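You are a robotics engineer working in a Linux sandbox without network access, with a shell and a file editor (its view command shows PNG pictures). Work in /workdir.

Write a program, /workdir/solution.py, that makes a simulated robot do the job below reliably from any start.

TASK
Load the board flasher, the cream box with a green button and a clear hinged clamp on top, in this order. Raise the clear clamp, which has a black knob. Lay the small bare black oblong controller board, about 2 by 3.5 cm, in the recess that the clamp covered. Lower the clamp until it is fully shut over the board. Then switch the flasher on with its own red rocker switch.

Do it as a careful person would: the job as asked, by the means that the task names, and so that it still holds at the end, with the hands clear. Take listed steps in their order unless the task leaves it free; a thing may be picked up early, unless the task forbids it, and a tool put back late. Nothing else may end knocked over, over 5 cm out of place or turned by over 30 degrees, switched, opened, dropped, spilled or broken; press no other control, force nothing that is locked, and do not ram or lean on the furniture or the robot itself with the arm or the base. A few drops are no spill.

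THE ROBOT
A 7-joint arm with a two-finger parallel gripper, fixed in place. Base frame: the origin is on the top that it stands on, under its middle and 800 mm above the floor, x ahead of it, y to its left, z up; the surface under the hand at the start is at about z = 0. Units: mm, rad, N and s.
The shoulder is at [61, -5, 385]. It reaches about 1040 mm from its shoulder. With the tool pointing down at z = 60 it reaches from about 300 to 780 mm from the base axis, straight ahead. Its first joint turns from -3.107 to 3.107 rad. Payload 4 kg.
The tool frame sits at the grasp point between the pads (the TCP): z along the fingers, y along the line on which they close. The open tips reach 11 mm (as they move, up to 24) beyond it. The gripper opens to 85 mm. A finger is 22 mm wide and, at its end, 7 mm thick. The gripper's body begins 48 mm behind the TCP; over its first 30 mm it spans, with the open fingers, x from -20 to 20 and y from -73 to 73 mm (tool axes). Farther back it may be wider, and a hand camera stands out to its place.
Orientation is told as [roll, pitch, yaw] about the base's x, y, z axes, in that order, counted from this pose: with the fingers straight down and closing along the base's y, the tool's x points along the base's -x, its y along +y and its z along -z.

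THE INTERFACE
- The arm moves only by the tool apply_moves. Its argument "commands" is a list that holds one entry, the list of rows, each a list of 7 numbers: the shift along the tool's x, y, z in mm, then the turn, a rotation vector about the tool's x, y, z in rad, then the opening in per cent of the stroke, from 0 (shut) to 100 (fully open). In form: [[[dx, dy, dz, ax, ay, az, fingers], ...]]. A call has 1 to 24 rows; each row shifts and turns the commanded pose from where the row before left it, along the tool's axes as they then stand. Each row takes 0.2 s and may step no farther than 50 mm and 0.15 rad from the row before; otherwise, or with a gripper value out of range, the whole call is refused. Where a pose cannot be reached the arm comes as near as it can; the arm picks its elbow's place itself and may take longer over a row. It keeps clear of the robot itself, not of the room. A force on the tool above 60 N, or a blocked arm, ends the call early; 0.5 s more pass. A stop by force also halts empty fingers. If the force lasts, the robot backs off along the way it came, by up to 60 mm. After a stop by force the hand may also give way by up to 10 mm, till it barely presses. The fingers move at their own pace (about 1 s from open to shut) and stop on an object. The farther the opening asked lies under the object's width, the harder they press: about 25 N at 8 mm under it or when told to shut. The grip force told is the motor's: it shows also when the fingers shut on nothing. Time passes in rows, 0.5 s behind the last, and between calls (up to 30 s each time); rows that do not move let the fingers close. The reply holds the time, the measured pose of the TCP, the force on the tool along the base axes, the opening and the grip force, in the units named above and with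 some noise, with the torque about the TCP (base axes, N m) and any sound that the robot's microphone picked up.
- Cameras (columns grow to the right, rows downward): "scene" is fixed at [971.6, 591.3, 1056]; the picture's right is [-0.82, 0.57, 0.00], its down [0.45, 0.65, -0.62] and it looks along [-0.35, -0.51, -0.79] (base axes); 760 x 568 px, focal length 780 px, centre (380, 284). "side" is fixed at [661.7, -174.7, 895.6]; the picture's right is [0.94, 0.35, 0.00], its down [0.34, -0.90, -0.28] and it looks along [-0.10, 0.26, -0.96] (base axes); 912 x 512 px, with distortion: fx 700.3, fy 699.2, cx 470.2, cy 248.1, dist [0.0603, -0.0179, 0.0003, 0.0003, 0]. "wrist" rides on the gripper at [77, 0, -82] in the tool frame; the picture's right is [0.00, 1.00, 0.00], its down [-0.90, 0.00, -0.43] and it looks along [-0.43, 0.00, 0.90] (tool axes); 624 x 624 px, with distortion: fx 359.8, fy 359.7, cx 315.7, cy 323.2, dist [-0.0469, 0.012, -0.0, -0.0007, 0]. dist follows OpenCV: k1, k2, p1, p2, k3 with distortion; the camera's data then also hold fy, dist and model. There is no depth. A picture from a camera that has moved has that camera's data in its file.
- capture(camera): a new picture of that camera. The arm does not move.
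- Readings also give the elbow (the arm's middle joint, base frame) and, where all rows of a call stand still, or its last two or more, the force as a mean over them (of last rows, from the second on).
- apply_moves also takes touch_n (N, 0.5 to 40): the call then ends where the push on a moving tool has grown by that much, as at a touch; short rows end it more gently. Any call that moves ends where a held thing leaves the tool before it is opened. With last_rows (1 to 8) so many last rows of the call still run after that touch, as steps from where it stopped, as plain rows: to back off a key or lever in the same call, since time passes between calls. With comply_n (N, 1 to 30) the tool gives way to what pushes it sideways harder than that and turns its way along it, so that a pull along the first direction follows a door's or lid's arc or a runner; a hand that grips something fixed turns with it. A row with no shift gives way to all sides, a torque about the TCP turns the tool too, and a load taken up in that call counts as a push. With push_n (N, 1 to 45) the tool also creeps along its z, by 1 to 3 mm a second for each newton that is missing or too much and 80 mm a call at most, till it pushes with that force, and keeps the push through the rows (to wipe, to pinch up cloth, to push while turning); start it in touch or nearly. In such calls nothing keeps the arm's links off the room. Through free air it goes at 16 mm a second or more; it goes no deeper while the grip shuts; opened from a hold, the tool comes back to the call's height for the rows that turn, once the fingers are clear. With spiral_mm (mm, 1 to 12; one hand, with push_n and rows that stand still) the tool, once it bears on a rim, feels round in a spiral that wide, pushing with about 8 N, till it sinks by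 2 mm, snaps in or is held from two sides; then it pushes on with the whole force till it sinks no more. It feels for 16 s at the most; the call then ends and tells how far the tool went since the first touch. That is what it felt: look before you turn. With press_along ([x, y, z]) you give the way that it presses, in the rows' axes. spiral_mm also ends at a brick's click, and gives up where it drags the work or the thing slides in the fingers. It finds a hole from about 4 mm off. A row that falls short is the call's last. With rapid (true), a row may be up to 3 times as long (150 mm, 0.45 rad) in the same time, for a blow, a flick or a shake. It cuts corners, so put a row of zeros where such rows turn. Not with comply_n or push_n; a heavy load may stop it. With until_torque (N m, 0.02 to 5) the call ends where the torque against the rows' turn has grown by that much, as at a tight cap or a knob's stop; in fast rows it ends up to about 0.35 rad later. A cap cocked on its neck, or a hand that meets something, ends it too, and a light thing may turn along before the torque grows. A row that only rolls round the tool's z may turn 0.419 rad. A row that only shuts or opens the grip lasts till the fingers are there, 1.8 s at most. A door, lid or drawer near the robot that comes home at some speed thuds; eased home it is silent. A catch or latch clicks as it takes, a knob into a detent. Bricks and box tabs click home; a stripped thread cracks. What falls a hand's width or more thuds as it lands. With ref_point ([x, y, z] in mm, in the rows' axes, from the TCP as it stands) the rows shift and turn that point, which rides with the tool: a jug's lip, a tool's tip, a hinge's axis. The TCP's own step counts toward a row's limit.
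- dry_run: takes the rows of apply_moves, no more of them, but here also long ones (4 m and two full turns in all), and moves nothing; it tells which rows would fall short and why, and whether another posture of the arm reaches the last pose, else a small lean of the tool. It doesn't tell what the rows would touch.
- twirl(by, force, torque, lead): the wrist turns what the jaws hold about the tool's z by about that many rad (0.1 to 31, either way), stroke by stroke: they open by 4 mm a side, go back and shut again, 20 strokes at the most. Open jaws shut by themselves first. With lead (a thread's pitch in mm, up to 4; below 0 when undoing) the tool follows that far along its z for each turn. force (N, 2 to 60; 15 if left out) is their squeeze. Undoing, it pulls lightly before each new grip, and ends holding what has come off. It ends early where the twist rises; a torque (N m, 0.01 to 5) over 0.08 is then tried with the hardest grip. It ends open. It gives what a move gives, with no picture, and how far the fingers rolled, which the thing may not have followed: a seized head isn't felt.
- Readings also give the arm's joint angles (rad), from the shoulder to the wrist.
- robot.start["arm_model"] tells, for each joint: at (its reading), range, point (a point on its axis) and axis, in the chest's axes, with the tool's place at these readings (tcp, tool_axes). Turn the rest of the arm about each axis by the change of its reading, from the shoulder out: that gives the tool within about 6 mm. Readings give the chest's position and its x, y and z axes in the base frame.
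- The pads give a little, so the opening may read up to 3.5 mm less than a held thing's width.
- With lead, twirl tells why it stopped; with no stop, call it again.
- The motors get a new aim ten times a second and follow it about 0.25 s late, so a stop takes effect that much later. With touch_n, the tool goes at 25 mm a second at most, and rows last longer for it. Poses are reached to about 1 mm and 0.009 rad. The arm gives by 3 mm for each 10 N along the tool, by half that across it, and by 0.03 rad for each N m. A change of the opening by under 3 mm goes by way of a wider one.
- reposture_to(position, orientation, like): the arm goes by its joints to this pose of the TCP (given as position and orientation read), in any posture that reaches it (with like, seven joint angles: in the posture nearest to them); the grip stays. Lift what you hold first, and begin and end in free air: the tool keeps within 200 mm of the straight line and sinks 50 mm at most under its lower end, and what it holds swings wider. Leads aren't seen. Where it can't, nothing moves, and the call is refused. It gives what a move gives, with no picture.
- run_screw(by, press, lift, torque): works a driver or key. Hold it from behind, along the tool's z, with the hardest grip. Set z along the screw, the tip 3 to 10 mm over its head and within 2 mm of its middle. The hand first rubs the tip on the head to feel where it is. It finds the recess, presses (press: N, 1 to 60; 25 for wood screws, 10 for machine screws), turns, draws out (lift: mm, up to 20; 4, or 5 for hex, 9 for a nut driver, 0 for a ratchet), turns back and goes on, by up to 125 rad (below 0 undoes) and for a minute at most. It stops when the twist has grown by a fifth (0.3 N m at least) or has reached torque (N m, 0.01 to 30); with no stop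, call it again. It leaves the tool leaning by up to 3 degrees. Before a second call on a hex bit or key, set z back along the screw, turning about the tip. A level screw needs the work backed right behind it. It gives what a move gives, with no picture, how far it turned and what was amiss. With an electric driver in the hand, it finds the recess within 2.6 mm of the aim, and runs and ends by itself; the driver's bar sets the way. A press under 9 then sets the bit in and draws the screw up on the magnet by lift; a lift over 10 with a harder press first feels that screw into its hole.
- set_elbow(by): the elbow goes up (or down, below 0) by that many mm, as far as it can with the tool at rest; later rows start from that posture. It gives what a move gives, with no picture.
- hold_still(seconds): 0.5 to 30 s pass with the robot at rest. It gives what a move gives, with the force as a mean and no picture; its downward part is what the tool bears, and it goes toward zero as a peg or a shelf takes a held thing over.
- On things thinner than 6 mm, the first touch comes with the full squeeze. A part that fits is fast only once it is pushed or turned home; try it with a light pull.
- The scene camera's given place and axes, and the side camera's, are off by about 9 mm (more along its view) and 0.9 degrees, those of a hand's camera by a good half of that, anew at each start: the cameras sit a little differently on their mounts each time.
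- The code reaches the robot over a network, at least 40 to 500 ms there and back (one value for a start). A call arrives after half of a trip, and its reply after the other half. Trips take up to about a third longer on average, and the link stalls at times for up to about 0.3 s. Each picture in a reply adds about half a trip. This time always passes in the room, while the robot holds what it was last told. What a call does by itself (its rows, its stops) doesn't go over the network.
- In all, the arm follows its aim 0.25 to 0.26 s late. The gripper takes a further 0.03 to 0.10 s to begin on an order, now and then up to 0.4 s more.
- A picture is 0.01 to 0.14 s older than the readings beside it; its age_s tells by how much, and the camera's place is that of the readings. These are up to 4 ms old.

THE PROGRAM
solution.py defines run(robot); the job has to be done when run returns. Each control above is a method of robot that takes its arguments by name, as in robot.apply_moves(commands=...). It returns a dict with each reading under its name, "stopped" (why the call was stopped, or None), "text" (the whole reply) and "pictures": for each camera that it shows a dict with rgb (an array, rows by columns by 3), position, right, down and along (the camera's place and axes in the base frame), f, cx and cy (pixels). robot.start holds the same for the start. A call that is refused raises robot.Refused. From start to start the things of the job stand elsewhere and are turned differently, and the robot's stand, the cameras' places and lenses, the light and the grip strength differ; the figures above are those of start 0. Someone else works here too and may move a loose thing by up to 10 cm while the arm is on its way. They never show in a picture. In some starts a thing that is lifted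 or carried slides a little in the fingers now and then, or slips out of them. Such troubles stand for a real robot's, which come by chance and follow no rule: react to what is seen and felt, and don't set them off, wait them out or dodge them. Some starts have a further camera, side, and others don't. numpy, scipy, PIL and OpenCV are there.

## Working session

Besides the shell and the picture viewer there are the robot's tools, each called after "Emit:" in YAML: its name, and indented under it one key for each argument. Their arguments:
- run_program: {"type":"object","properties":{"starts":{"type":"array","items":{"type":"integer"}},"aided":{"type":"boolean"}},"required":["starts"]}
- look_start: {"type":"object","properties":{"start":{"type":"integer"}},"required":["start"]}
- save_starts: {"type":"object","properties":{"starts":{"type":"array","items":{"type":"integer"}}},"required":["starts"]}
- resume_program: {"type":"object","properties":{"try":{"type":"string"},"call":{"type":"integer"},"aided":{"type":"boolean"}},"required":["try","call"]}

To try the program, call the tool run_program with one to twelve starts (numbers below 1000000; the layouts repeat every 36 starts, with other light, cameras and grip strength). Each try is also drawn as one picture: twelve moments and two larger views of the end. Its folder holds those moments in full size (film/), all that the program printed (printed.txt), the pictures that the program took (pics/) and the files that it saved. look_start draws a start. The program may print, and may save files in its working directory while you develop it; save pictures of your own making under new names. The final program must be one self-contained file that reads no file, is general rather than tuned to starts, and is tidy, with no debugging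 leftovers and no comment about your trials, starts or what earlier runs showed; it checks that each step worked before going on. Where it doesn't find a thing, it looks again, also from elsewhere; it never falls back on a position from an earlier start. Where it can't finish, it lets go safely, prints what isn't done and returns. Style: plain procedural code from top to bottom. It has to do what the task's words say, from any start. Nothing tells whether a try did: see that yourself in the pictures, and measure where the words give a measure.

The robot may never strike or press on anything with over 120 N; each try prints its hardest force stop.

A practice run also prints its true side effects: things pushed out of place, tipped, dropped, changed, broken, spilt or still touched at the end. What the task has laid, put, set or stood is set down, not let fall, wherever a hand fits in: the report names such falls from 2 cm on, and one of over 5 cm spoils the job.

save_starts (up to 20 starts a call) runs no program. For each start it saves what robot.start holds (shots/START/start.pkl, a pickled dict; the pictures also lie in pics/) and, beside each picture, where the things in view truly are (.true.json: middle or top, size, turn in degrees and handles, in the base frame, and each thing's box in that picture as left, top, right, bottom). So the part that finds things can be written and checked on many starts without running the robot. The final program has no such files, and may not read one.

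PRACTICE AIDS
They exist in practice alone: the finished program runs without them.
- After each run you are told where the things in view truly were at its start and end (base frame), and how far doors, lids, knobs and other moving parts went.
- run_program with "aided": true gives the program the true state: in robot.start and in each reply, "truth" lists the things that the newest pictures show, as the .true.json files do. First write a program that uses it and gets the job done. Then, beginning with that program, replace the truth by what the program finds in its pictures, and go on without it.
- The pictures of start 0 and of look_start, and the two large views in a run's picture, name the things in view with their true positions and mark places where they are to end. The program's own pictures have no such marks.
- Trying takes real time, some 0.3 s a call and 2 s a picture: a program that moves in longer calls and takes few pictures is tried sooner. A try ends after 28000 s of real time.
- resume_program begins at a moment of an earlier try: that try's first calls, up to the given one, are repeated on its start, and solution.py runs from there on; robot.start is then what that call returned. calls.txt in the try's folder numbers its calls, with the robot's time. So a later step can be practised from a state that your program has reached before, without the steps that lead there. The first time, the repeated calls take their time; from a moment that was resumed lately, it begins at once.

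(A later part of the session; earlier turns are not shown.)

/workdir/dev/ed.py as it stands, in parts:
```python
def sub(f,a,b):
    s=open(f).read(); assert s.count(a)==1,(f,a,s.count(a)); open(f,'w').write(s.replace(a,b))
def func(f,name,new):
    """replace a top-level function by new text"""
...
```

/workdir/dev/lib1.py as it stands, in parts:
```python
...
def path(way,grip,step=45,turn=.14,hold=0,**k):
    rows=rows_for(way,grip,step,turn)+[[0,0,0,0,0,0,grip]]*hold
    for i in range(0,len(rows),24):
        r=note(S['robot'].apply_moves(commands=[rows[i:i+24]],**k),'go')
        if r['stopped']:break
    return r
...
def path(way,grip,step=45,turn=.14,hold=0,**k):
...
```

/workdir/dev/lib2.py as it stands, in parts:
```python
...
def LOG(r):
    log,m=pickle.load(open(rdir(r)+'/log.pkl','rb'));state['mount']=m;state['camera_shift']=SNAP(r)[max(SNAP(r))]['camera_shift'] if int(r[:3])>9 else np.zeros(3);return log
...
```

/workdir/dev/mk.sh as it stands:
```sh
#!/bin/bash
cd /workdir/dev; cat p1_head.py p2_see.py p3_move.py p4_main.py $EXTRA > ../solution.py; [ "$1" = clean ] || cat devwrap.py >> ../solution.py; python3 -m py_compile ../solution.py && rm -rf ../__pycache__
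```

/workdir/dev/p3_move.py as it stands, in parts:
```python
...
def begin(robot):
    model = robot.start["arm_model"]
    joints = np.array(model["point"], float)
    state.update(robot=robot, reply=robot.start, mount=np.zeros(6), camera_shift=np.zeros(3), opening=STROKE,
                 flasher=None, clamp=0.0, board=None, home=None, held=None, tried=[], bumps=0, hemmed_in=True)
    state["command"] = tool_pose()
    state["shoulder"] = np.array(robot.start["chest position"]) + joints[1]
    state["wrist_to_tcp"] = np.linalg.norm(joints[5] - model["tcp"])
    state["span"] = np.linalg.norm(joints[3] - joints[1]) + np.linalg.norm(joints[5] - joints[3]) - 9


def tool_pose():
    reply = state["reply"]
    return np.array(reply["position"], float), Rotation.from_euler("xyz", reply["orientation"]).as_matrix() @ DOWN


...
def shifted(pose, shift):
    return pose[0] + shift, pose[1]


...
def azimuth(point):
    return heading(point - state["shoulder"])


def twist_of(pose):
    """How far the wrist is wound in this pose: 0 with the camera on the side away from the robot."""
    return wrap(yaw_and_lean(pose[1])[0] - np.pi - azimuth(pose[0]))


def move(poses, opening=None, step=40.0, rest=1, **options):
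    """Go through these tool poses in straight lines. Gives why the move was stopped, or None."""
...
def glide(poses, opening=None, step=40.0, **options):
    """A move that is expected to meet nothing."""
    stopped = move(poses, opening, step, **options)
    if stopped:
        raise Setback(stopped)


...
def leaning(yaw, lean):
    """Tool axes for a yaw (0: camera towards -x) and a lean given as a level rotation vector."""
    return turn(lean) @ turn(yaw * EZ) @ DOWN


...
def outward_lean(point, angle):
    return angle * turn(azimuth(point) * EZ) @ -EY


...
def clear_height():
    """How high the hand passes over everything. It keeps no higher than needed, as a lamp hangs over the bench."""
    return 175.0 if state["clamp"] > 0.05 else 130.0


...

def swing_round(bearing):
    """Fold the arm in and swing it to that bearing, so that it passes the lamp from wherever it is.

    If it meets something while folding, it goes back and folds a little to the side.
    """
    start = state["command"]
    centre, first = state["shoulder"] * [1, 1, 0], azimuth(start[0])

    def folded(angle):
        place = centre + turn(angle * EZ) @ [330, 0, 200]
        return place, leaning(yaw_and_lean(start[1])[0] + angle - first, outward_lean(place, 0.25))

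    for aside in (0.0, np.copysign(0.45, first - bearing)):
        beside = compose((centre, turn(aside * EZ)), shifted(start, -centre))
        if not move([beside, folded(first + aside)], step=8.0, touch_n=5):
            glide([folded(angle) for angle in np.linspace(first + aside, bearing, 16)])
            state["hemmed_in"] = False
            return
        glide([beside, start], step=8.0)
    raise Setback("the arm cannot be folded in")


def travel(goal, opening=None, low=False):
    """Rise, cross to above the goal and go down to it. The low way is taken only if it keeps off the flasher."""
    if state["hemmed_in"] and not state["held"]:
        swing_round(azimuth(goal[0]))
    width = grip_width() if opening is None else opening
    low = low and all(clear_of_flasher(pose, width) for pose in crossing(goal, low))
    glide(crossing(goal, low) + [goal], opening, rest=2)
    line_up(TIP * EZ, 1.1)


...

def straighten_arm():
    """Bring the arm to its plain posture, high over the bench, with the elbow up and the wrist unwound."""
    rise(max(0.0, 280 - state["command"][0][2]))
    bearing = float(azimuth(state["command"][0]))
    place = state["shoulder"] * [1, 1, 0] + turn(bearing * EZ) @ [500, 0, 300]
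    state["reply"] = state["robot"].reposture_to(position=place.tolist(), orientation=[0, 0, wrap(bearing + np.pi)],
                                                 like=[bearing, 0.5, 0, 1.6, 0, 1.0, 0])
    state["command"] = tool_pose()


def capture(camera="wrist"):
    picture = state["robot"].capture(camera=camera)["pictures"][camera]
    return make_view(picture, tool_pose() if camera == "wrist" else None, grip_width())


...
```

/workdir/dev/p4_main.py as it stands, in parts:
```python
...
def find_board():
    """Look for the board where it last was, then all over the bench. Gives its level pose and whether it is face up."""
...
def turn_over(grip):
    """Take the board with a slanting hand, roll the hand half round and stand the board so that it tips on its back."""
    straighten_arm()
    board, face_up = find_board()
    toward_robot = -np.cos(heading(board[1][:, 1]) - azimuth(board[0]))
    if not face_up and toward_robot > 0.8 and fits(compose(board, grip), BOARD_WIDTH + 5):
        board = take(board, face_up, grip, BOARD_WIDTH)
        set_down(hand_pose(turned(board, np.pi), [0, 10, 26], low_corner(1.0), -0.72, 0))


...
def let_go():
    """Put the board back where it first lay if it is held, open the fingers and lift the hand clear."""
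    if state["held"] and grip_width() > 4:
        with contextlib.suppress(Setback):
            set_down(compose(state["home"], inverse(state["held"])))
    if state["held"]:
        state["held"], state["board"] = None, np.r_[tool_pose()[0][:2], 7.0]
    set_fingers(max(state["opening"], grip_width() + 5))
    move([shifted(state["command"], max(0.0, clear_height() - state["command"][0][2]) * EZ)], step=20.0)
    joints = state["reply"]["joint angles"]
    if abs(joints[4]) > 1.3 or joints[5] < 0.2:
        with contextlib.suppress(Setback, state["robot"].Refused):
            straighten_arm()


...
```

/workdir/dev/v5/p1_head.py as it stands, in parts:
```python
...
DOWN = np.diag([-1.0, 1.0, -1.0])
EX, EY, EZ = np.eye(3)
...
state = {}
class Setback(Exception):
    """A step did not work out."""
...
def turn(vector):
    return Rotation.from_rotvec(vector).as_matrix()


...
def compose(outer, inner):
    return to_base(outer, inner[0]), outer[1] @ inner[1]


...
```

```bash
cd /workdir/dev && cat > t40.py <<'E'
import sys;sys.path.insert(0,'/workdir/dev')
from lib2 import *
for r in sys.argv[2:]:
    print('==',r);c=0
    for n,k,a,rep in LOG(r):
        if 'position' in rep:
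            print(n,np.round(rep['position']),np.round(rep['orientation'],2),'el',np.round(rep['elbow']),'q',np.round(rep['joint angles'],2),(rep['stopped'] or '')[8:50]);c+=1
            if c>=int(sys.argv[1]): break
E
python3 t40.py 8 028_start104 028_start320 028_start284 028_start107 028_start92 019_start68
```

```text
== 028_start104
3 [ 151. -318.  200.] [-0.24 -0.07  0.01] el [  95. -121.  788.] q [-1.25  0.3   0.05  2.42 -0.11  0.17 -1.73] 
4 [ 151. -318.  200.] [-0.24 -0.07  0.01] el [  95. -121.  788.] q [-1.25  0.3   0.06  2.42 -0.11  0.17 -1.73] 
5 [ 359. -131.  198.] [-0.24 -0.07  0.88] el [170. -58. 786.] q [-0.43  0.3  -0.02  2.43  0.06  0.16 -1.92] 
6 [ 576. -223.  192.] [ 0.1   0.19 -3.14] el [ 268. -207.  682.] q [-0.76  0.78 -0.6   1.62  0.69  0.73 -0.16] in row 23: the arm was blocked (upper arm 
7 [ 576. -223.  192.] [ 0.1   0.19 -3.14] el [ 268. -207.  682.] q [-0.76  0.78 -0.6   1.62  0.69  0.73 -0.16] 
8 [ 576. -223.  192.] [ 0.1   0.19 -3.14] el [ 268. -207.  682.] q [-0.76  0.78 -0.6   1.62  0.69  0.73 -0.16] 
11 [ 409. -153.  197.] [ 0.1   0.21 -3.14] el [ 180. -138.  765.] q [-0.83  0.45 -0.55  2.24  0.78  0.36 -0.36] 
12 [ 360. -132.  200.] [ 0.1   0.23 -3.14] el [ 150. -106.  782.] q [-0.82  0.35 -0.5   2.41  0.81  0.24 -0.41] 
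== 028_start320
3 [ 295. -454.  289.] [-0.03 -0.02 -0.  ] el [ 118. -221.  737.] q [-1.3   0.58 -0.33  1.48  0.2   1.08 -2.22] in row 4: the arm was blocked (hand on som
4 [ 296. -454.  292.] [-0.  0. -0.] el [ 122. -226.  731.] q [-1.29  0.6  -0.32  1.44  0.2   1.13 -2.21] 
5 [ 114. -504.  292.] [ 0.   -0.   -0.37] el [  51. -230.  738.] q [-1.6   0.58 -0.21  1.46  0.12  1.12 -2.14] 
6 [  70. -380.  225.] [-0.16 -0.09 -0.44] el [  40. -139.  781.] q [-1.7   0.34 -0.18  2.17  0.13  0.45 -2.17] 
7 [  68. -331.  200.] [-0.22 -0.11 -0.44] el [  50. -123.  785.] q [-1.63  0.3  -0.09  2.41  0.17  0.18 -2.22] 
8 [ 357. -132.  200.] [-0.22 -0.12  0.69] el [156. -75. 786.] q [-0.61  0.31 -0.22  2.43  0.39  0.18 -2.44] 
9 [ 525. -207.  193.] [-0.01  0.22  2.6 ] el [ 230. -228.  697.] q [-0.91  0.75 -0.78  1.82  0.91  0.71 -0.9 ] in row 20: the arm was blocked (upper arm 
10 [ 526. -207.  194.] [-0.01  0.22  2.6 ] el [ 230. -228.  697.] q [-0.91  0.75 -0.78  1.82  0.91  0.71 -0.9 ] 
== 028_start284
3 [ 287. -243.  200.] [-0.18 -0.17  0.02] el [166. -76. 785.] q [-0.55  0.31  0.34  2.42 -0.58  0.22 -1.72] 
4 [ 366. -126.  199.] [-0.18 -0.17  0.44] el [186. -28. 786.] q [-0.17  0.31  0.28  2.42 -0.52  0.2  -1.78] 
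5 [ 570. -207.  172.] [0.04 0.17 3.03] el [ 292. -167.  694.] q [-0.61  0.75 -0.35  1.64  0.41  0.64 -0.06] 
6 [ 639. -231.  185.] [ 0.17  0.08 -2.46] el [ 319. -193.  653.] q [-0.62  0.88 -0.48  1.35  0.53  0.84  0.68] in row 9: the arm was blocked; the command
7 [ 639. -231.  185.] [ 0.17  0.08 -2.46] el [ 319. -193.  653.] q [-0.62  0.88 -0.48  1.35  0.53  0.84  0.68] 
8 [ 639. -231.  185.] [ 0.17  0.08 -2.46] el [ 319. -193.  653.] q [-0.62  0.88 -0.48  1.35  0.53  0.84  0.68] 
11 [ 469. -166.  194.] [ 0.2   0.11 -2.46] el [ 219. -142.  750.] q [-0.7   0.53 -0.43  2.05  0.57  0.42  0.52] 
12 [ 366. -124.  199.] [ 0.21  0.12 -2.46] el [160. -93. 784.] q [-0.7   0.33 -0.37  2.4   0.6   0.22  0.45] 
== 028_start107
3 [385. 130. 208.] [ 0.09 -0.21 -0.01] el [210. -16. 780.] q [-0.07  0.37 -0.55  2.31  0.63  0.34  2.13] 
4 [365. 120. 200.] [ 0.1  -0.23 -0.01] el [198.  -2. 784.] q [ 0.    0.34 -0.45  2.41  0.72  0.22  2.04] 
5 [386.  42. 200.] [ 0.1  -0.23 -0.26] el [193. -39. 782.] q [-0.24  0.34 -0.43  2.41  0.68  0.21  2.09] 
6 [808. 102. 161.] [ 0.14  0.04 -1.71] el [460.  36. 515.] q [ 0.1   1.25 -0.15  0.48  0.15  1.26  1.25] 
8 [790.  85. 239.] [ 0.    0.44 -3.02] el [378.  44. 658.] q [ 0.16  0.86  0.09  1.17 -0.11  0.67  0.08] 
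10 [757.  82. 143.] [ 0.    0.75 -3.02] el [393.  16. 642.] q [ 0.06  0.92 -0.08  1.7  -0.17 -0.23  0.22] 
12 [789.  85. 128.] [-0.    0.44 -3.02] el [414.  48. 607.] q [ 0.15  1.01  0.08  1.24 -0.16  0.45  0.12] 
14 [812.  71. 161.] [-0.15  0.04  1.96] el [455.  63. 518.] q [ 0.18  1.25  0.41  0.51 -0.41  1.27 -1.15] 
== 028_start92
3 [397. -37. 205.] [-0.02 -0.23  0.  ] el [193.  42. 781.] q [ 0.36  0.33  0.59  2.39 -0.72  0.31 -2.29] 
4 [391. -37. 201.] [-0.02 -0.25  0.  ] el [192.  34. 784.] q [ 0.3   0.32  0.53  2.42 -0.78  0.26 -2.22] 
5 [391. -30. 200.] [-0.02 -0.25  0.02] el [193.  40. 783.] q [ 0.32  0.32  0.52  2.43 -0.78  0.26 -2.23] 
6 [665. -53. 176.] [-0.09  0.2   2.63] el [360. -48. 681.] q [-0.13  0.79 -0.08  1.48  0.1   0.65 -0.49] 
7 [842. -66. 160.] [ 0.2   0.05 -1.94] el [465. -59. 481.] q [-0.14  1.35 -0.42  0.32  0.44  1.3   1.2 ] 
8 [843. -66. 160.] [ 0.2   0.05 -1.93] el [465. -62. 475.] q [-0.13  1.35 -0.43  0.3   0.44  1.31  1.21] 
10 [829. -82. 238.] [0.   0.44 3.04] el [402. -74. 620.] q [-0.2   0.98 -0.24  0.94  0.27  0.8  -0.13] 
12 [797. -80. 143.] [-0.    0.75  3.04] el [402. -33. 626.] q [-0.09  0.96  0.05  1.55  0.36 -0.13 -0.38] 
== 019_start68
3 [ 608. -161.  215.] [ 0.1  -0.04 -1.66] el [ 312. -146.  688.] q [-0.5   0.77 -0.4   1.44  0.38  0.91  1.49] 
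4 [ 634. -244.  161.] [ 0.14  0.04 -2.26] el [ 339. -170.  646.] q [-0.52  0.9  -0.23  1.31  0.26  0.81  1.11] 
6 [ 608. -250.  238.] [0.   0.44 2.72] el [278. -96. 731.] q [-0.38  0.6   0.08  1.71 -0.13  0.39  0.13] 
8 [ 579. -238.  142.] [-0.    0.74  2.72] el [ 321. -156.  679.] q [-0.52  0.8  -0.12  2.15 -0.09 -0.56  0.15] 
10 [ 607. -251.  128.] [0.   0.44 2.72] el [ 337. -129.  674.] q [-0.42  0.81  0.02  1.77 -0.16  0.12  0.17] 
12 [ 620. -275.  161.] [-0.14  0.04  1.42] el [386. -79. 640.] q [-0.22  0.91  0.47  1.34 -0.5   0.86 -0.92] 
14 [ 656. -294.  118.] [-0.   -0.    2.55] el [ 413. -148.  558.] q [-0.38  1.14  0.22  0.88 -0.23  1.14 -0.02] 
16 [ 657. -294.   88.] [-0.   -0.    2.55] el [ 422. -149.  541.] q [-0.38  1.18  0.22  0.89 -0.23  1.1  -0.02] 
```

```bash
cd /workdir/dev && python3 - <<'E'
exec(open('ed.py').read())
func('p3_move.py','swing_round','''def folded(bearing, twist):
    """The tool pose with the arm drawn in close to its base."""
    place = state["shoulder"] * [1, 1, 0] + turn(bearing * EZ) @ [290, 0, 190]
    return place, leaning(np.pi + bearing + twist, outward_lean(place, 0.1))


def fold_arm(bearing):
    """Draw the arm in gently. If it meets something, it goes back and draws in farther from that bearing."""
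    start = shifted(state["command"], max(0.0, clear_height() - state["command"][0][2]) * EZ)
    for aside in (0.0, np.copysign(0.45, azimuth(start[0]) - bearing)):
        beside = compose((state["shoulder"], turn(aside * EZ)), shifted(start, -state["shoulder"]))
        glide([start], step=8.0)
        if not move([beside, folded(azimuth(beside[0]), twist_of(start))], step=8.0, touch_n=5):
            return
    raise Setback("the arm cannot be drawn in")


def swing_round(goal):
    """Turn the arm to face the goal while it is folded, so that it passes the lamp and takes its plain posture."""
    bearing, twist = float(azimuth(goal[0])), float(twist_of(goal))
    fold_arm(bearing)
    position, axes = folded(bearing, twist)
    with contextlib.suppress(state["robot"].Refused):
        state["reply"] = state["robot"].reposture_to(
            position=position.tolist(), orientation=Rotation.from_matrix(axes @ DOWN).as_euler("xyz").tolist(),
            like=[bearing, 0.3, 0, 2.4, 0, 0.3, twist])
    state.update(command=tool_pose(), must_fold=False)
''')
src=open('p3_move.py').read()
a=src.index('def straighten_arm');b=src.index('def capture')
src=src[:a]+src[b:]
src=src.replace('hemmed_in','must_fold').replace('swing_round(azimuth(goal[0]))','swing_round(goal)')
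open('p3_move.py','w').write(src)
sub('p4_main.py','''    straighten_arm()
    board, face_up = find_board()''','''    state["must_fold"] = True
    board, face_up = find_board()''')
sub('p4_main.py','''        with contextlib.suppress(Setback, state["robot"].Refused):
            straighten_arm()
''','''        state["must_fold"] = True
''')
E
./mk.sh && awk 'length>120' p*.py; grep -n "straighten" p*.py; sed -n '/^def folded/,/^def line_up/p' p3_move.py
```

```text
def folded(bearing, twist):
    """The tool pose with the arm drawn in close to its base."""
    place = state["shoulder"] * [1, 1, 0] + turn(bearing * EZ) @ [290, 0, 190]
    return place, leaning(np.pi + bearing + twist, outward_lean(place, 0.1))


def fold_arm(bearing):
    """Draw the arm in gently. If it meets something, it goes back and draws in farther from that bearing."""
    start = shifted(state["command"], max(0.0, clear_height() - state["command"][0][2]) * EZ)
    for aside in (0.0, np.copysign(0.45, azimuth(start[0]) - bearing)):
        beside = compose((state["shoulder"], turn(aside * EZ)), shifted(start, -state["shoulder"]))
        glide([start], step=8.0)
        if not move([beside, folded(azimuth(beside[0]), twist_of(start))], step=8.0, touch_n=5):
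            return
    raise Setback("the arm cannot be drawn in")


def swing_round(goal):
    """Turn the arm to face the goal while it is folded, so that it passes the lamp and takes its plain posture."""
    bearing, twist = float(azimuth(goal[0])), float(twist_of(goal))
    fold_arm(bearing)
    position, axes = folded(bearing, twist)
    with contextlib.suppress(state["robot"].Refused):
        state["reply"] = state["robot"].reposture_to(
            position=position.tolist(), orientation=Rotation.from_matrix(axes @ DOWN).as_euler("xyz").tolist(),
            like=[bearing, 0.3, 0, 2.4, 0, 0.3, twist])
    state.update(command=tool_pose(), must_fold=False)


def travel(goal, opening=None, low=False):
    """Rise, cross to above the goal and go down to it. The low way is taken only if it keeps off the flasher."""
    if state["must_fold"] and not state["held"]:
        swing_round(goal)
    width = grip_width() if opening is None else opening
    low = low and all(clear_of_flasher(pose, width) for pose in crossing(goal, low))
    glide(crossing(goal, low) + [goal], opening, rest=2)
    line_up(TIP * EZ, 1.1)


def line_up(point, tolerance):
```

Emit:
run_program:
  starts: [104,320,284,536]

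```text
start 104: the program ran to its end; ended at 210 s after 107 calls; force stops 0; side effects: none; picture: runs/029_start104/film.png
truly, at the start (base frame, mm): flasher clamp middle [634.0, -278.0, 57.0], turned to -0.0 degrees (shut 0.0, open 105.0); controller board middle [580.0, 54.0, 9.0], turned -85.0 degrees; flasher nest top [635.0, -279.0, 46.0], turned 56.0 degrees; flasher switch middle [682.0, -340.0, 25.0], turned to -12.0 degrees (shut -12.0, open 12.0); print button middle [362.0, -419.0, 80.0], slid to -0.0 (shut 0.0, open 3.0); number keycap middle [249.0, -373.0, 22.0], turned -135.0 degrees; sponge middle [120.0, -403.0, 16.0]; number keycap middle [269.0, -354.0, 22.0], turned -135.0 degrees; number keycap middle [289.0, -334.0, 22.0], turned -135.0 degrees; keycap sampler middle [269.0, -354.0, 9.0], turned -135.0 degrees; packing card middle [219.0, -502.0, 0.0], turned -135.0 degrees; sorting tray middle [191.0, -304.0, 11.0], turned -132.0 degrees; rubber stamp middle [311.0, -537.0, 39.0], turned -135.0 degrees; label printer lid middle [438.0, -452.0, 82.0], turned to -0.0 degrees (shut 0.0, open 105.0); label printer middle [408.0, -422.0, 39.0], turned -135.0 degrees; label printer switch middle [393.0, -353.0, 31.0], turned to -12.0 degrees (shut -12.0, open 12.0)
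truly, at the end (base frame, mm): flasher clamp middle [633.0, -280.0, 57.0], turned to -0.0 degrees (shut 0.0, open 105.0); controller board middle [634.0, -280.0, 48.0], turned 57.0 degrees; flasher nest top [633.0, -280.0, 46.0], turned 57.0 degrees; flasher switch middle [681.0, -341.0, 26.0], turned to 12.0 degrees (shut -12.0, open 12.0); board flasher plug middle [712.0, -472.0, 88.0], turned -135.0 degrees; board flasher cord middle [639.0, -335.0, 12.0]; flash button middle [681.0, -245.0, 48.0], slid to -0.0 (shut 0.0, open 3.0); board flasher middle [649.0, -266.0, 31.0], turned 57.0 degrees; bag of audio jacks middle [705.0, -116.0, 8.0], turned -135.0 degrees; label printer lid middle [438.0, -452.0, 82.0], turned to -0.0 degrees (shut 0.0, open 105.0); label printer cord middle [532.0, -554.0, 13.0]; label printer plug middle [571.0, -613.0, 88.0], turned -135.0 degrees; cable middle [622.0, -75.0, 6.0], turned to 0.0 degrees (shut -55.0, open 55.0); bag of diodes middle [754.0, -69.0, 9.0], turned -135.0 degrees; label printer middle [408.0, -422.0, 39.0], turned -135.0 degrees; white ribbon cable middle [640.0, -58.0, 6.0], turned -135.0 degrees
truly, parts that move: flasher clamp turns from 0 (shut) to 105 (open) degrees: -0 at the start, -0 to 105 on the way, -0 at the end; flasher switch turns from -12 (shut) to 12 (open) degrees: -12 at the start, -12 to 12 on the way, 12 at the end; print button slides from 0 (shut) to 3 (open) mm: -0 at the start, -0 to -0 on the way, -0 at the end; label printer lid turns from 0 (shut) to 105 (open) degrees: -0 at the start, -0 to -0 on the way, -0 at the end; label printer switch turns from -12 (shut) to 12 (open) degrees: -12 at the start, -12 to -12 on the way, -12 at the end; test key f slides from 0 (shut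) to 4 (open) mm: -0 at the start, -0 to -0 on the way, -0 at the end; test key d slides from 0 (shut) to 4 (open) mm: -0 at the start, -0 to -0 on the way, -0 at the end; test key s slides from 0 (shut) to 4 (open) mm: -0 at the start, -0 to -0 on the way, -0 at the end
The board is clamped in the flasher and the flasher is on.

start 320: the program ran to its end; ended at 218 s after 96 calls; force stops 0; side effects: none; picture: runs/029_start320/film.png
truly, at the start (base frame, mm): flasher clamp middle [634.0, -278.0, 57.0], turned to -0.0 degrees (shut 0.0, open 105.0); controller board middle [580.0, 54.0, 9.0], turned -85.0 degrees; flasher nest top [635.0, -279.0, 46.0], turned 56.0 degrees; flasher switch middle [682.0, -340.0, 25.0], turned to -12.0 degrees (shut -12.0, open 12.0); print button middle [362.0, -419.0, 80.0], slid to -0.0 (shut 0.0, open 3.0); label printer lid middle [438.0, -452.0, 82.0], turned to -0.0 degrees (shut 0.0, open 105.0); rubber stamp middle [311.0, -537.0, 39.0], turned -135.0 degrees; label printer middle [408.0, -422.0, 39.0], turned -135.0 degrees; number keycap middle [249.0, -373.0, 22.0], turned -135.0 degrees; number keycap middle [269.0, -354.0, 22.0], turned -135.0 degrees; number keycap middle [289.0, -334.0, 22.0], turned -135.0 degrees; label printer switch middle [393.0, -353.0, 31.0], turned to -12.0 degrees (shut -12.0, open 12.0); keycap sampler middle [269.0, -354.0, 9.0], turned -135.0 degrees; packing card middle [219.0, -502.0, 0.0], turned -135.0 degrees; sponge middle [120.0, -403.0, 16.0]; sorting tray middle [191.0, -304.0, 11.0], turned -132.0 degrees
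truly, at the end (base frame, mm): flasher clamp middle [633.0, -278.0, 57.0], turned to -0.0 degrees (shut 0.0, open 105.0); controller board middle [634.0, -278.0, 48.0], turned 56.0 degrees; flasher nest top [634.0, -279.0, 46.0], turned 57.0 degrees; flasher switch middle [682.0, -339.0, 26.0], turned to 12.0 degrees (shut -12.0, open 12.0); board flasher plug middle [712.0, -472.0, 88.0], turned -135.0 degrees; board flasher cord middle [640.0, -334.0, 12.0]; flash button middle [681.0, -243.0, 48.0], slid to -0.0 (shut 0.0, open 3.0); board flasher middle [649.0, -265.0, 31.0], turned 57.0 degrees; bag of audio jacks middle [705.0, -116.0, 8.0], turned -135.0 degrees; label printer lid middle [438.0, -452.0, 82.0], turned to -0.0 degrees (shut 0.0, open 105.0); label printer cord middle [532.0, -554.0, 13.0]; label printer plug middle [571.0, -613.0, 88.0], turned -135.0 degrees; cable middle [622.0, -75.0, 6.0], turned to 0.0 degrees (shut -55.0, open 55.0); bag of diodes middle [754.0, -69.0, 9.0], turned -135.0 degrees; label printer middle [408.0, -422.0, 39.0], turned -135.0 degrees; white ribbon cable middle [640.0, -58.0, 6.0], turned -135.0 degrees
truly, parts that move: flasher clamp turns from 0 (shut) to 105 (open) degrees: -0 at the start, -0 to 105 on the way, -0 at the end; flasher switch turns from -12 (shut) to 12 (open) degrees: -12 at the start, -12 to 12 on the way, 12 at the end; print button slides from 0 (shut) to 3 (open) mm: -0 at the start, -0 to -0 on the way, -0 at the end; label printer lid turns from 0 (shut) to 105 (open) degrees: -0 at the start, -0 to -0 on the way, -0 at the end; label printer switch turns from -12 (shut) to 12 (open) degrees: -12 at the start, -12 to -12 on the way, -12 at the end; test key f slides from 0 (shut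) to 4 (open) mm: -0 at the start, -0 to -0 on the way, -0 at the end; test key d slides from 0 (shut) to 4 (open) mm: -0 at the start, -0 to -0 on the way, -0 at the end; test key s slides from 0 (shut) to 4 (open) mm: -0 at the start, -0 to -0 on the way, -0 at the end
The board is clamped in the flasher and the flasher is on.

start 284: the program ran to its end; ended at 194 s after 92 calls; force stops 0; side effects: none; picture: runs/029_start284/film.png
truly, at the start (base frame, mm): flasher clamp middle [634.0, -278.0, 57.0], turned to -0.0 degrees (shut 0.0, open 105.0); controller board middle [580.0, 54.0, 9.0], turned -85.0 degrees; flasher nest top [635.0, -279.0, 46.0], turned 56.0 degrees; flasher switch middle [682.0, -340.0, 25.0], turned to -12.0 degrees (shut -12.0, open 12.0); print button middle [362.0, -419.0, 80.0], slid to -0.0 (shut 0.0, open 3.0); trackball middle [368.0, -254.0, 21.0], turned -135.0 degrees; number keycap middle [289.0, -334.0, 22.0], turned -135.0 degrees; label printer switch middle [393.0, -353.0, 31.0], turned to -12.0 degrees (shut -12.0, open 12.0); number keycap middle [269.0, -354.0, 22.0], turned -135.0 degrees; case screw middle [299.0, -230.0, 7.0], turned -65.0 degrees; brass insert middle [281.0, -246.0, 7.0], turned 143.0 degrees; case screw middle [284.0, -236.0, 7.0], turned 11.0 degrees; case screw middle [268.0, -252.0, 7.0], turned -100.0 degrees; ball rest ring middle [368.0, -254.0, 4.0], turned -135.0 degrees; case screw middle [262.0, -246.0, 7.0], turned -67.0 degrees; brass insert middle [271.0, -226.0, 7.0], turned 76.0 degrees
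truly, at the end (base frame, mm): flasher clamp middle [633.0, -278.0, 57.0], turned to -0.0 degrees (shut 0.0, open 105.0); controller board middle [634.0, -278.0, 48.0], turned 56.0 degrees; flasher nest top [634.0, -278.0, 46.0], turned 56.0 degrees; flasher switch middle [681.0, -340.0, 26.0], turned to 12.0 degrees (shut -12.0, open 12.0); board flasher plug middle [712.0, -472.0, 88.0], turned -135.0 degrees; board flasher cord middle [640.0, -333.0, 12.0]; flash button middle [681.0, -244.0, 48.0], slid to -0.0 (shut 0.0, open 3.0); board flasher middle [649.0, -264.0, 31.0], turned 56.0 degrees; bag of audio jacks middle [705.0, -116.0, 8.0], turned -135.0 degrees; label printer lid middle [438.0, -452.0, 82.0], turned to -0.0 degrees (shut 0.0, open 105.0); label printer cord middle [532.0, -554.0, 13.0]; label printer plug middle [571.0, -613.0, 88.0], turned -135.0 degrees; cable middle [622.0, -75.0, 6.0], turned to 0.0 degrees (shut -55.0, open 55.0); bag of diodes middle [754.0, -69.0, 9.0], turned -135.0 degrees; label printer middle [408.0, -422.0, 39.0], turned -135.0 degrees; white ribbon cable middle [641.0, -58.0, 6.0], turned -135.0 degrees
truly, parts that move: flasher clamp turns from 0 (shut) to 105 (open) degrees: -0 at the start, -0 to 105 on the way, -0 at the end; flasher switch turns from -12 (shut) to 12 (open) degrees: -12 at the start, -12 to 12 on the way, 12 at the end; print button slides from 0 (shut) to 3 (open) mm: -0 at the start, -0 to -0 on the way, -0 at the end; label printer switch turns from -12 (shut) to 12 (open) degrees: -12 at the start, -12 to -12 on the way, -12 at the end; stem slides from 0 (shut) to 4 (open) mm: -0 at the start, -0 to -0 on the way, -0 at the end; test key f slides from 0 (shut) to 4 (open) mm: -0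 at the start, -0 to -0 on the way, -0 at the end; test key d slides from 0 (shut) to 4 (open) mm: -0 at the start, -0 to -0 on the way, -0 at the end; test key s slides from 0 (shut) to 4 (open) mm: -0 at the start, -0 to -0 on the way, -0 at the end
The board is clamped in the flasher and the flasher is on.

start 536: the program ran to its end; ended at 213 s after 94 calls; force stops 0; side effects: none; picture: runs/029_start536/film.png
truly, at the start (base frame, mm): flasher clamp middle [634.0, -278.0, 57.0], turned to -0.0 degrees (shut 0.0, open 105.0); controller board middle [580.0, 54.0, 9.0], turned -85.0 degrees; flasher nest top [635.0, -279.0, 46.0], turned 56.0 degrees; flasher switch middle [682.0, -340.0, 25.0], turned to -12.0 degrees (shut -12.0, open 12.0); print button middle [362.0, -419.0, 80.0], slid to -0.0 (shut 0.0, open 3.0); label printer lid middle [438.0, -452.0, 82.0], turned to -0.0 degrees (shut 0.0, open 105.0); rubber stamp middle [311.0, -537.0, 39.0], turned -135.0 degrees; label printer middle [408.0, -422.0, 39.0], turned -135.0 degrees; label printer switch middle [392.0, -353.0, 31.0], turned to -12.0 degrees (shut -12.0, open 12.0); ink pad middle [417.0, -622.0, 8.0], turned -135.0 degrees; label printer plug middle [571.0, -613.0, 88.0], turned -135.0 degrees; number keycap middle [249.0, -373.0, 22.0], turned -135.0 degrees; bench lamp switch middle [485.0, -711.0, 90.0], turned to 12.0 degrees (shut -12.0, open 12.0); packing card middle [219.0, -502.0, 0.0], turned -135.0 degrees; number keycap middle [269.0, -354.0, 22.0], turned -135.0 degrees; number keycap middle [288.0, -334.0, 22.0], turned -135.0 degrees
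truly, at the end (base frame, mm): flasher clamp middle [632.0, -278.0, 57.0], turned to -0.0 degrees (shut 0.0, open 105.0); controller board middle [633.0, -279.0, 48.0], turned 57.0 degrees; flasher nest top [633.0, -278.0, 46.0], turned 57.0 degrees; flasher switch middle [680.0, -339.0, 26.0], turned to 12.0 degrees (shut -12.0, open 12.0); board flasher plug middle [712.0, -472.0, 88.0], turned -135.0 degrees; board flasher cord middle [639.0, -333.0, 12.0]; flash button middle [680.0, -243.0, 48.0], slid to -0.0 (shut 0.0, open 3.0); board flasher middle [648.0, -264.0, 31.0], turned 57.0 degrees; bag of audio jacks middle [705.0, -116.0, 8.0], turned -135.0 degrees; label printer lid middle [438.0, -452.0, 82.0], turned to -0.0 degrees (shut 0.0, open 105.0); label printer cord middle [532.0, -554.0, 13.0]; label printer plug middle [571.0, -613.0, 88.0], turned -135.0 degrees; cable middle [622.0, -75.0, 6.0], turned to 0.0 degrees (shut -55.0, open 55.0); label printer middle [408.0, -422.0, 39.0], turned -135.0 degrees; bag of diodes middle [754.0, -69.0, 9.0], turned -135.0 degrees; white ribbon cable middle [640.0, -58.0, 6.0], turned -135.0 degrees
truly, parts that move: flasher clamp turns from 0 (shut) to 105 (open) degrees: -0 at the start, -0 to 105 on the way, -0 at the end; flasher switch turns from -12 (shut) to 12 (open) degrees: -12 at the start, -12 to 12 on the way, 12 at the end; print button slides from 0 (shut) to 3 (open) mm: -0 at the start, -0 to -0 on the way, -0 at the end; label printer lid turns from 0 (shut) to 105 (open) degrees: -0 at the start, -0 to -0 on the way, -0 at the end; label printer switch turns from -12 (shut) to 12 (open) degrees: -12 at the start, -12 to -12 on the way, -12 at the end; bench lamp switch turns from -12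 (shut) to 12 (open) degrees: 12 at the start, 12 to 12 on the way, 12 at the end; shipping box lid turns from 0 (shut) to 106 (open) degrees: 106 at the start, 106 to 106 on the way, 106 at the end; test key f slides from 0 (shut) to 4 (open) mm: -0 at the start, -0 to -0 on the way, -0 at the end
The board is clamped in the flasher and the flasher is on.
```

```bash
cd /workdir/dev && mkdir -p v6 && cp p1_head.py p2_see.py p3_move.py p4_main.py mk.sh devwrap.py v6/ && wc -l p*.py && cat mk.sh && cat p1_head.py
```

```text
  244 p1_head.py
  250 p2_see.py
  270 p3_move.py
  462 p4_main.py
 1226 total
#!/bin/bash
cd /workdir/dev; cat p1_head.py p2_see.py p3_move.py p4_main.py $EXTRA > ../solution.py; [ "$1" = clean ] || cat devwrap.py >> ../solution.py; python3 -m py_compile ../solution.py && rm -rf ../__pycache__
"""Load the board flasher: raise the clamp, seat the controller board, shut the clamp, switch on.

Lengths are in mm. A pose is a pair (position, rotation matrix) in the base frame.
Flasher frame: the origin is on the bench under the middle of the recess, Y points to the hinge, Z up.
Board frame: the origin is in the middle of its printed face, Y points to the USB socket, Z out of the face.
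"""
import collections
import contextlib
import functools
import itertools

import cv2
import numpy as np
from scipy.ndimage import gaussian_filter, map_coordinates
from scipy.optimize import least_squares
from scipy.spatial.transform import Rotation

# The flasher, in its own frame.
TOP_Z = 45.3
RIM_Z = 48.3
CASE_MIDDLE = np.array([20.0, -5.0, 0.0])
BUTTON = np.array([55.0, -20.0, 50.0])
HINGE = np.array([0.0, 42.0, 56.3])
KNOB_FROM_HINGE = np.array([0.0, -71.0, 15.0])
KNOB_RADIUS = 7.0
CLAMP_OPEN = np.radians(105)
ROCKER_TOP = np.array([-23.5, -77.0, 31.0])
DISPLAY = np.array([28.0, -70.0, 22.0])
BODY_BOXES = [((-42, -72, -20), (82, 62, 44)), ((-36, -80, -20), (-11, -70, 39)), ((42, -32, 0), (68, -8, 56)),
              ((-28, 34, 0), (28, 50, 64)), ((-5, -37, 0), (5, -27, 54))]
CLAMP_BOXES = [((-22, -83, -6), (22, 0, 6)), ((-10, -81, 0), (10, -61, 25)), ((-9, -51, -12), (9, -33, 0))]

# The board.
BOARD_WIDTH = 17.8
BOARD_LENGTH = 33.0
BOARD_THICKNESS = 1.6
ENTRY_TILT = 0.07
SEAT = np.array([0.0, 0.0, TOP_Z + BOARD_THICKNESS])

# Where the board can be held: how far along it, how the fingers are turned to it, and how wide it is there.
Hold = collections.namedtuple("Hold", "along yaw width")
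SOCKET = Hold(12.25, 0.0, 8.8)
SOCKET_HOLDS = [SOCKET, Hold(12.25, np.pi, 8.8), Hold(13.4, np.pi / 2, 7.5), Hold(13.4, -np.pi / 2, 7.5)]
EDGE_HOLDS = [Hold(12.25, 0.0, BOARD_WIDTH), Hold(12.25, np.pi, BOARD_WIDTH),
              Hold(-10.0, np.pi, BOARD_WIDTH), Hold(-10.0, 0.0, BOARD_WIDTH),
              Hold(0.0, np.pi / 2, BOARD_LENGTH), Hold(0.0, -np.pi / 2, BOARD_LENGTH)]

# The hand and the arm.
TIP = 23.2
FINGER_HALF_WIDTH = 11.0
FINGER_THICKNESS = 7.0
STROKE = 85.0
CAMERA_IN_TOOL = np.array([77.0, 0.0, -82.0])
CAMERA_TILT = 0.445
PITCHES = np.arange(-0.6, 0.33, 0.02)
DOWN = np.diag([-1.0, 1.0, -1.0])
EX, EY, EZ = np.eye(3)
ORIGIN = np.zeros(3), np.eye(3)

state = {}


class Setback(Exception):
    """A step did not work out."""


# ---------------------------------------------------------------- geometry

def turn(vector):
    return Rotation.from_rotvec(vector).as_matrix()


def turn_vector(matrix):
    return Rotation.from_matrix(matrix).as_rotvec()


def wrap(angle):
    return (angle + np.pi) % (2 * np.pi) - np.pi


def heading(vector):
    return np.arctan2(vector[1], vector[0])


def to_base(pose, points):
    return pose[0] + np.asarray(points, float) @ pose[1].T


def to_local(pose, points):
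    return (np.asarray(points, float) - pose[0]) @ pose[1]


def compose(outer, inner):
    return to_base(outer, inner[0]), outer[1] @ inner[1]


def inverse(pose):
    return -pose[0] @ pose[1], pose[1].T


def turned(frame, yaw):
    return frame[0], frame[1] @ turn(yaw * EZ)


def levelled(frame):
    return frame[0], turn(heading(frame[1][:, 0]) * EZ)


def grid(xs, ys, z):
    x, y = np.meshgrid(xs, ys)
    return np.stack([x, y, np.full(x.shape, float(z))], axis=-1)


def knob_point(angle):
    """The middle of the knob in the flasher's frame, with the clamp raised by that angle."""
    return HINGE + turn(-angle * EX) @ KNOB_FROM_HINGE


# ---------------------------------------------------------------- cameras

def make_view(picture, tool, opening):
    """A picture with its camera's data; the tool's pose is given for the wrist camera and None for a fixed one."""
    rgb = np.ascontiguousarray(picture["rgb"], dtype=np.uint8)
    axes = np.array([picture["right"], picture["down"], picture["along"]], float).T
    return {
        "rgb": rgb,
        "grey": cv2.cvtColor(rgb, cv2.COLOR_RGB2GRAY).astype(float),
        "white": rgb.min(axis=2).astype(float),
        "pose": (np.array(picture["position"], float), Rotation.from_matrix(axes).as_matrix()),
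        "focal": np.array([picture["f"], picture.get("fy", picture["f"])], float),
        "centre": np.array([picture["cx"], picture["cy"]], float) - 0.5,
        "dist": np.array(picture.get("dist", np.zeros(5)), float),
        "tool": tool,
        "opening": opening,
    }


def camera_pose(view, mount=None):
    """The camera's pose, corrected for the way the wrist camera sits on its mount."""
    if view["tool"] is None:
        return view["pose"]
    mount = state["mount"] if mount is None else mount
    position, axes = compose(view["pose"], (mount[:3], turn(mount[3:])))
    return position + state["camera_shift"], axes


def project(view, points):
    local = to_local(camera_pose(view), points)
    flat = np.clip(local[..., :2] / np.maximum(local[..., 2:], 1.0), -1.5, 1.5)
    x, y = flat[..., 0], flat[..., 1]
    k1, k2, p1, p2, k3 = view["dist"]
    r2 = x * x + y * y
    gain = 1 + r2 * (k1 + r2 * (k2 + r2 * k3))
    bent = np.stack([x * gain + 2 * p1 * x * y + p2 * (r2 + 2 * x * x),
                     y * gain + p1 * (r2 + 2 * y * y) + 2 * p2 * x * y], axis=-1)
    return bent * view["focal"] + view["centre"]


def sight_lines(view, pixels):
    """Unit vectors through these pixels, in the camera's axes."""
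    bent = (np.asarray(pixels, float).reshape(-1, 1, 2) - view["centre"]) / view["focal"]
    flat = cv2.undistortPoints(bent, np.eye(3), view["dist"]).reshape(-1, 2)
    lines = np.c_[flat, np.ones(len(flat))]
    return lines / np.linalg.norm(lines, axis=1, keepdims=True)


def on_level(view, pixels, z):
    origin, axes = camera_pose(view)
    lines = sight_lines(view, pixels) @ axes.T
    return origin + lines * ((z - origin[2]) / np.minimum(lines[:, 2:], -0.05))


def in_picture(view, pixels):
    height, width = view["grey"].shape
    return np.all((pixels > 1) & (pixels < [width - 2, height - 2]), axis=-1)


def behind_fingers(view, points):
    """Which of these points the fingers hide from the wrist camera."""
    rays = to_local(view["tool"], points) - CAMERA_IN_TOOL
    inner, tip = view["opening"] / 2, TIP - 12 * (view["opening"] / STROKE) ** 2
    hidden = np.zeros(len(points), bool)
    for x in np.linspace(-FINGER_HALF_WIDTH - 1, FINGER_HALF_WIDTH + 1, 9):
        share = (CAMERA_IN_TOOL[0] - x) / np.maximum(-rays[:, 0], 1.0)
        _, y, z = (CAMERA_IN_TOOL + share[:, None] * rays).T
        thickness = FINGER_THICKNESS + 1.5 + np.clip(-0.7 * z, 0, 15)
        hidden |= (share < 1.02) & (z < tip + 1.5) & (np.abs(y) > inner - 1.2) & (np.abs(y) < inner + thickness)
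    return hidden


def sample(image, pixels):
    return map_coordinates(image, [pixels[..., 1], pixels[..., 0]], order=1, mode="nearest")


def pixel_size(view, point):
    return np.linalg.norm(camera_pose(view)[0] - point) / view["focal"][0]


def ray_gaps(pair, mount):
    """For matched features of two views: by how many pixels the rays miss, and at what height they meet."""
    view_a, view_b, lines_a, lines_b = pair
    (origin_a, axes_a), (origin_b, axes_b) = camera_pose(view_a, mount), camera_pose(view_b, mount)
    a, b, base = lines_a @ axes_a.T, lines_b @ axes_b.T, origin_b - origin_a
    normal = np.cross(a, b)
    sine = np.linalg.norm(normal, axis=1) + 1e-9
    normal /= sine[:, None]
    range_a = np.sum(np.cross(base, b) * normal, axis=1) / sine
    range_b = np.sum(np.cross(base, a) * normal, axis=1) / sine
    return normal @ base / np.hypot(range_a, range_b) * view_a["focal"][0], origin_a[2] + a[:, 2] * range_a


def calibrate_mount(views):
    """Find how the wrist camera sits on its mount from the bench's texture in several views."""
    sift = cv2.SIFT_create(2000, contrastThreshold=0.015, enable_precise_upscale=True)
    for view in views:
        if "features" not in view:
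            points, descriptors = sift.detectAndCompute(view["grey"].astype(np.uint8), None)
            view["features"] = sight_lines(view, [p.pt for p in points]), descriptors
    pairs = []
    for view_a, view_b in itertools.combinations(views, 2):
        (lines_a, marks_a), (lines_b, marks_b) = view_a["features"], view_b["features"]
        matches = [(m.queryIdx, m.trainIdx) for m, runner_up in cv2.BFMatcher().knnMatch(marks_a, marks_b, k=2)
                   if m.distance < 0.75 * runner_up.distance]
        if len(matches) < 20:
            continue
        a, b = np.array(matches).T
        gaps, heights = ray_gaps((view_a, view_b, lines_a[a], lines_b[b]), state["mount"])
        likely = np.flatnonzero((np.abs(gaps) < 30) & (np.abs(heights - 20) < 80))
        if len(likely) >= 20:
            likely = likely[::len(likely) // 250 + 1]
            pairs.append((view_a, view_b, lines_a[a[likely]], lines_b[b[likely]]))
    if len(pairs) < 3:
        return False
    mount = state["mount"]
    for tolerance in (5.0, 1.0, 0.3):
        fit = least_squares(lambda m: np.concatenate([ray_gaps(pair, m)[0] for pair in pairs]), mount,
                            loss="cauchy", f_scale=tolerance, x_scale=[1, 1, 1, 0.003, 0.003, 0.003])
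        mount = fit.x
    if np.median(np.abs(fit.fun)) > 0.6:
        return False
    state["mount"] = mount
    state["camera_shift"] = np.mean([to_base(view["tool"], CAMERA_IN_TOOL) - view["pose"][0] for view in views], axis=0)
    return True
```

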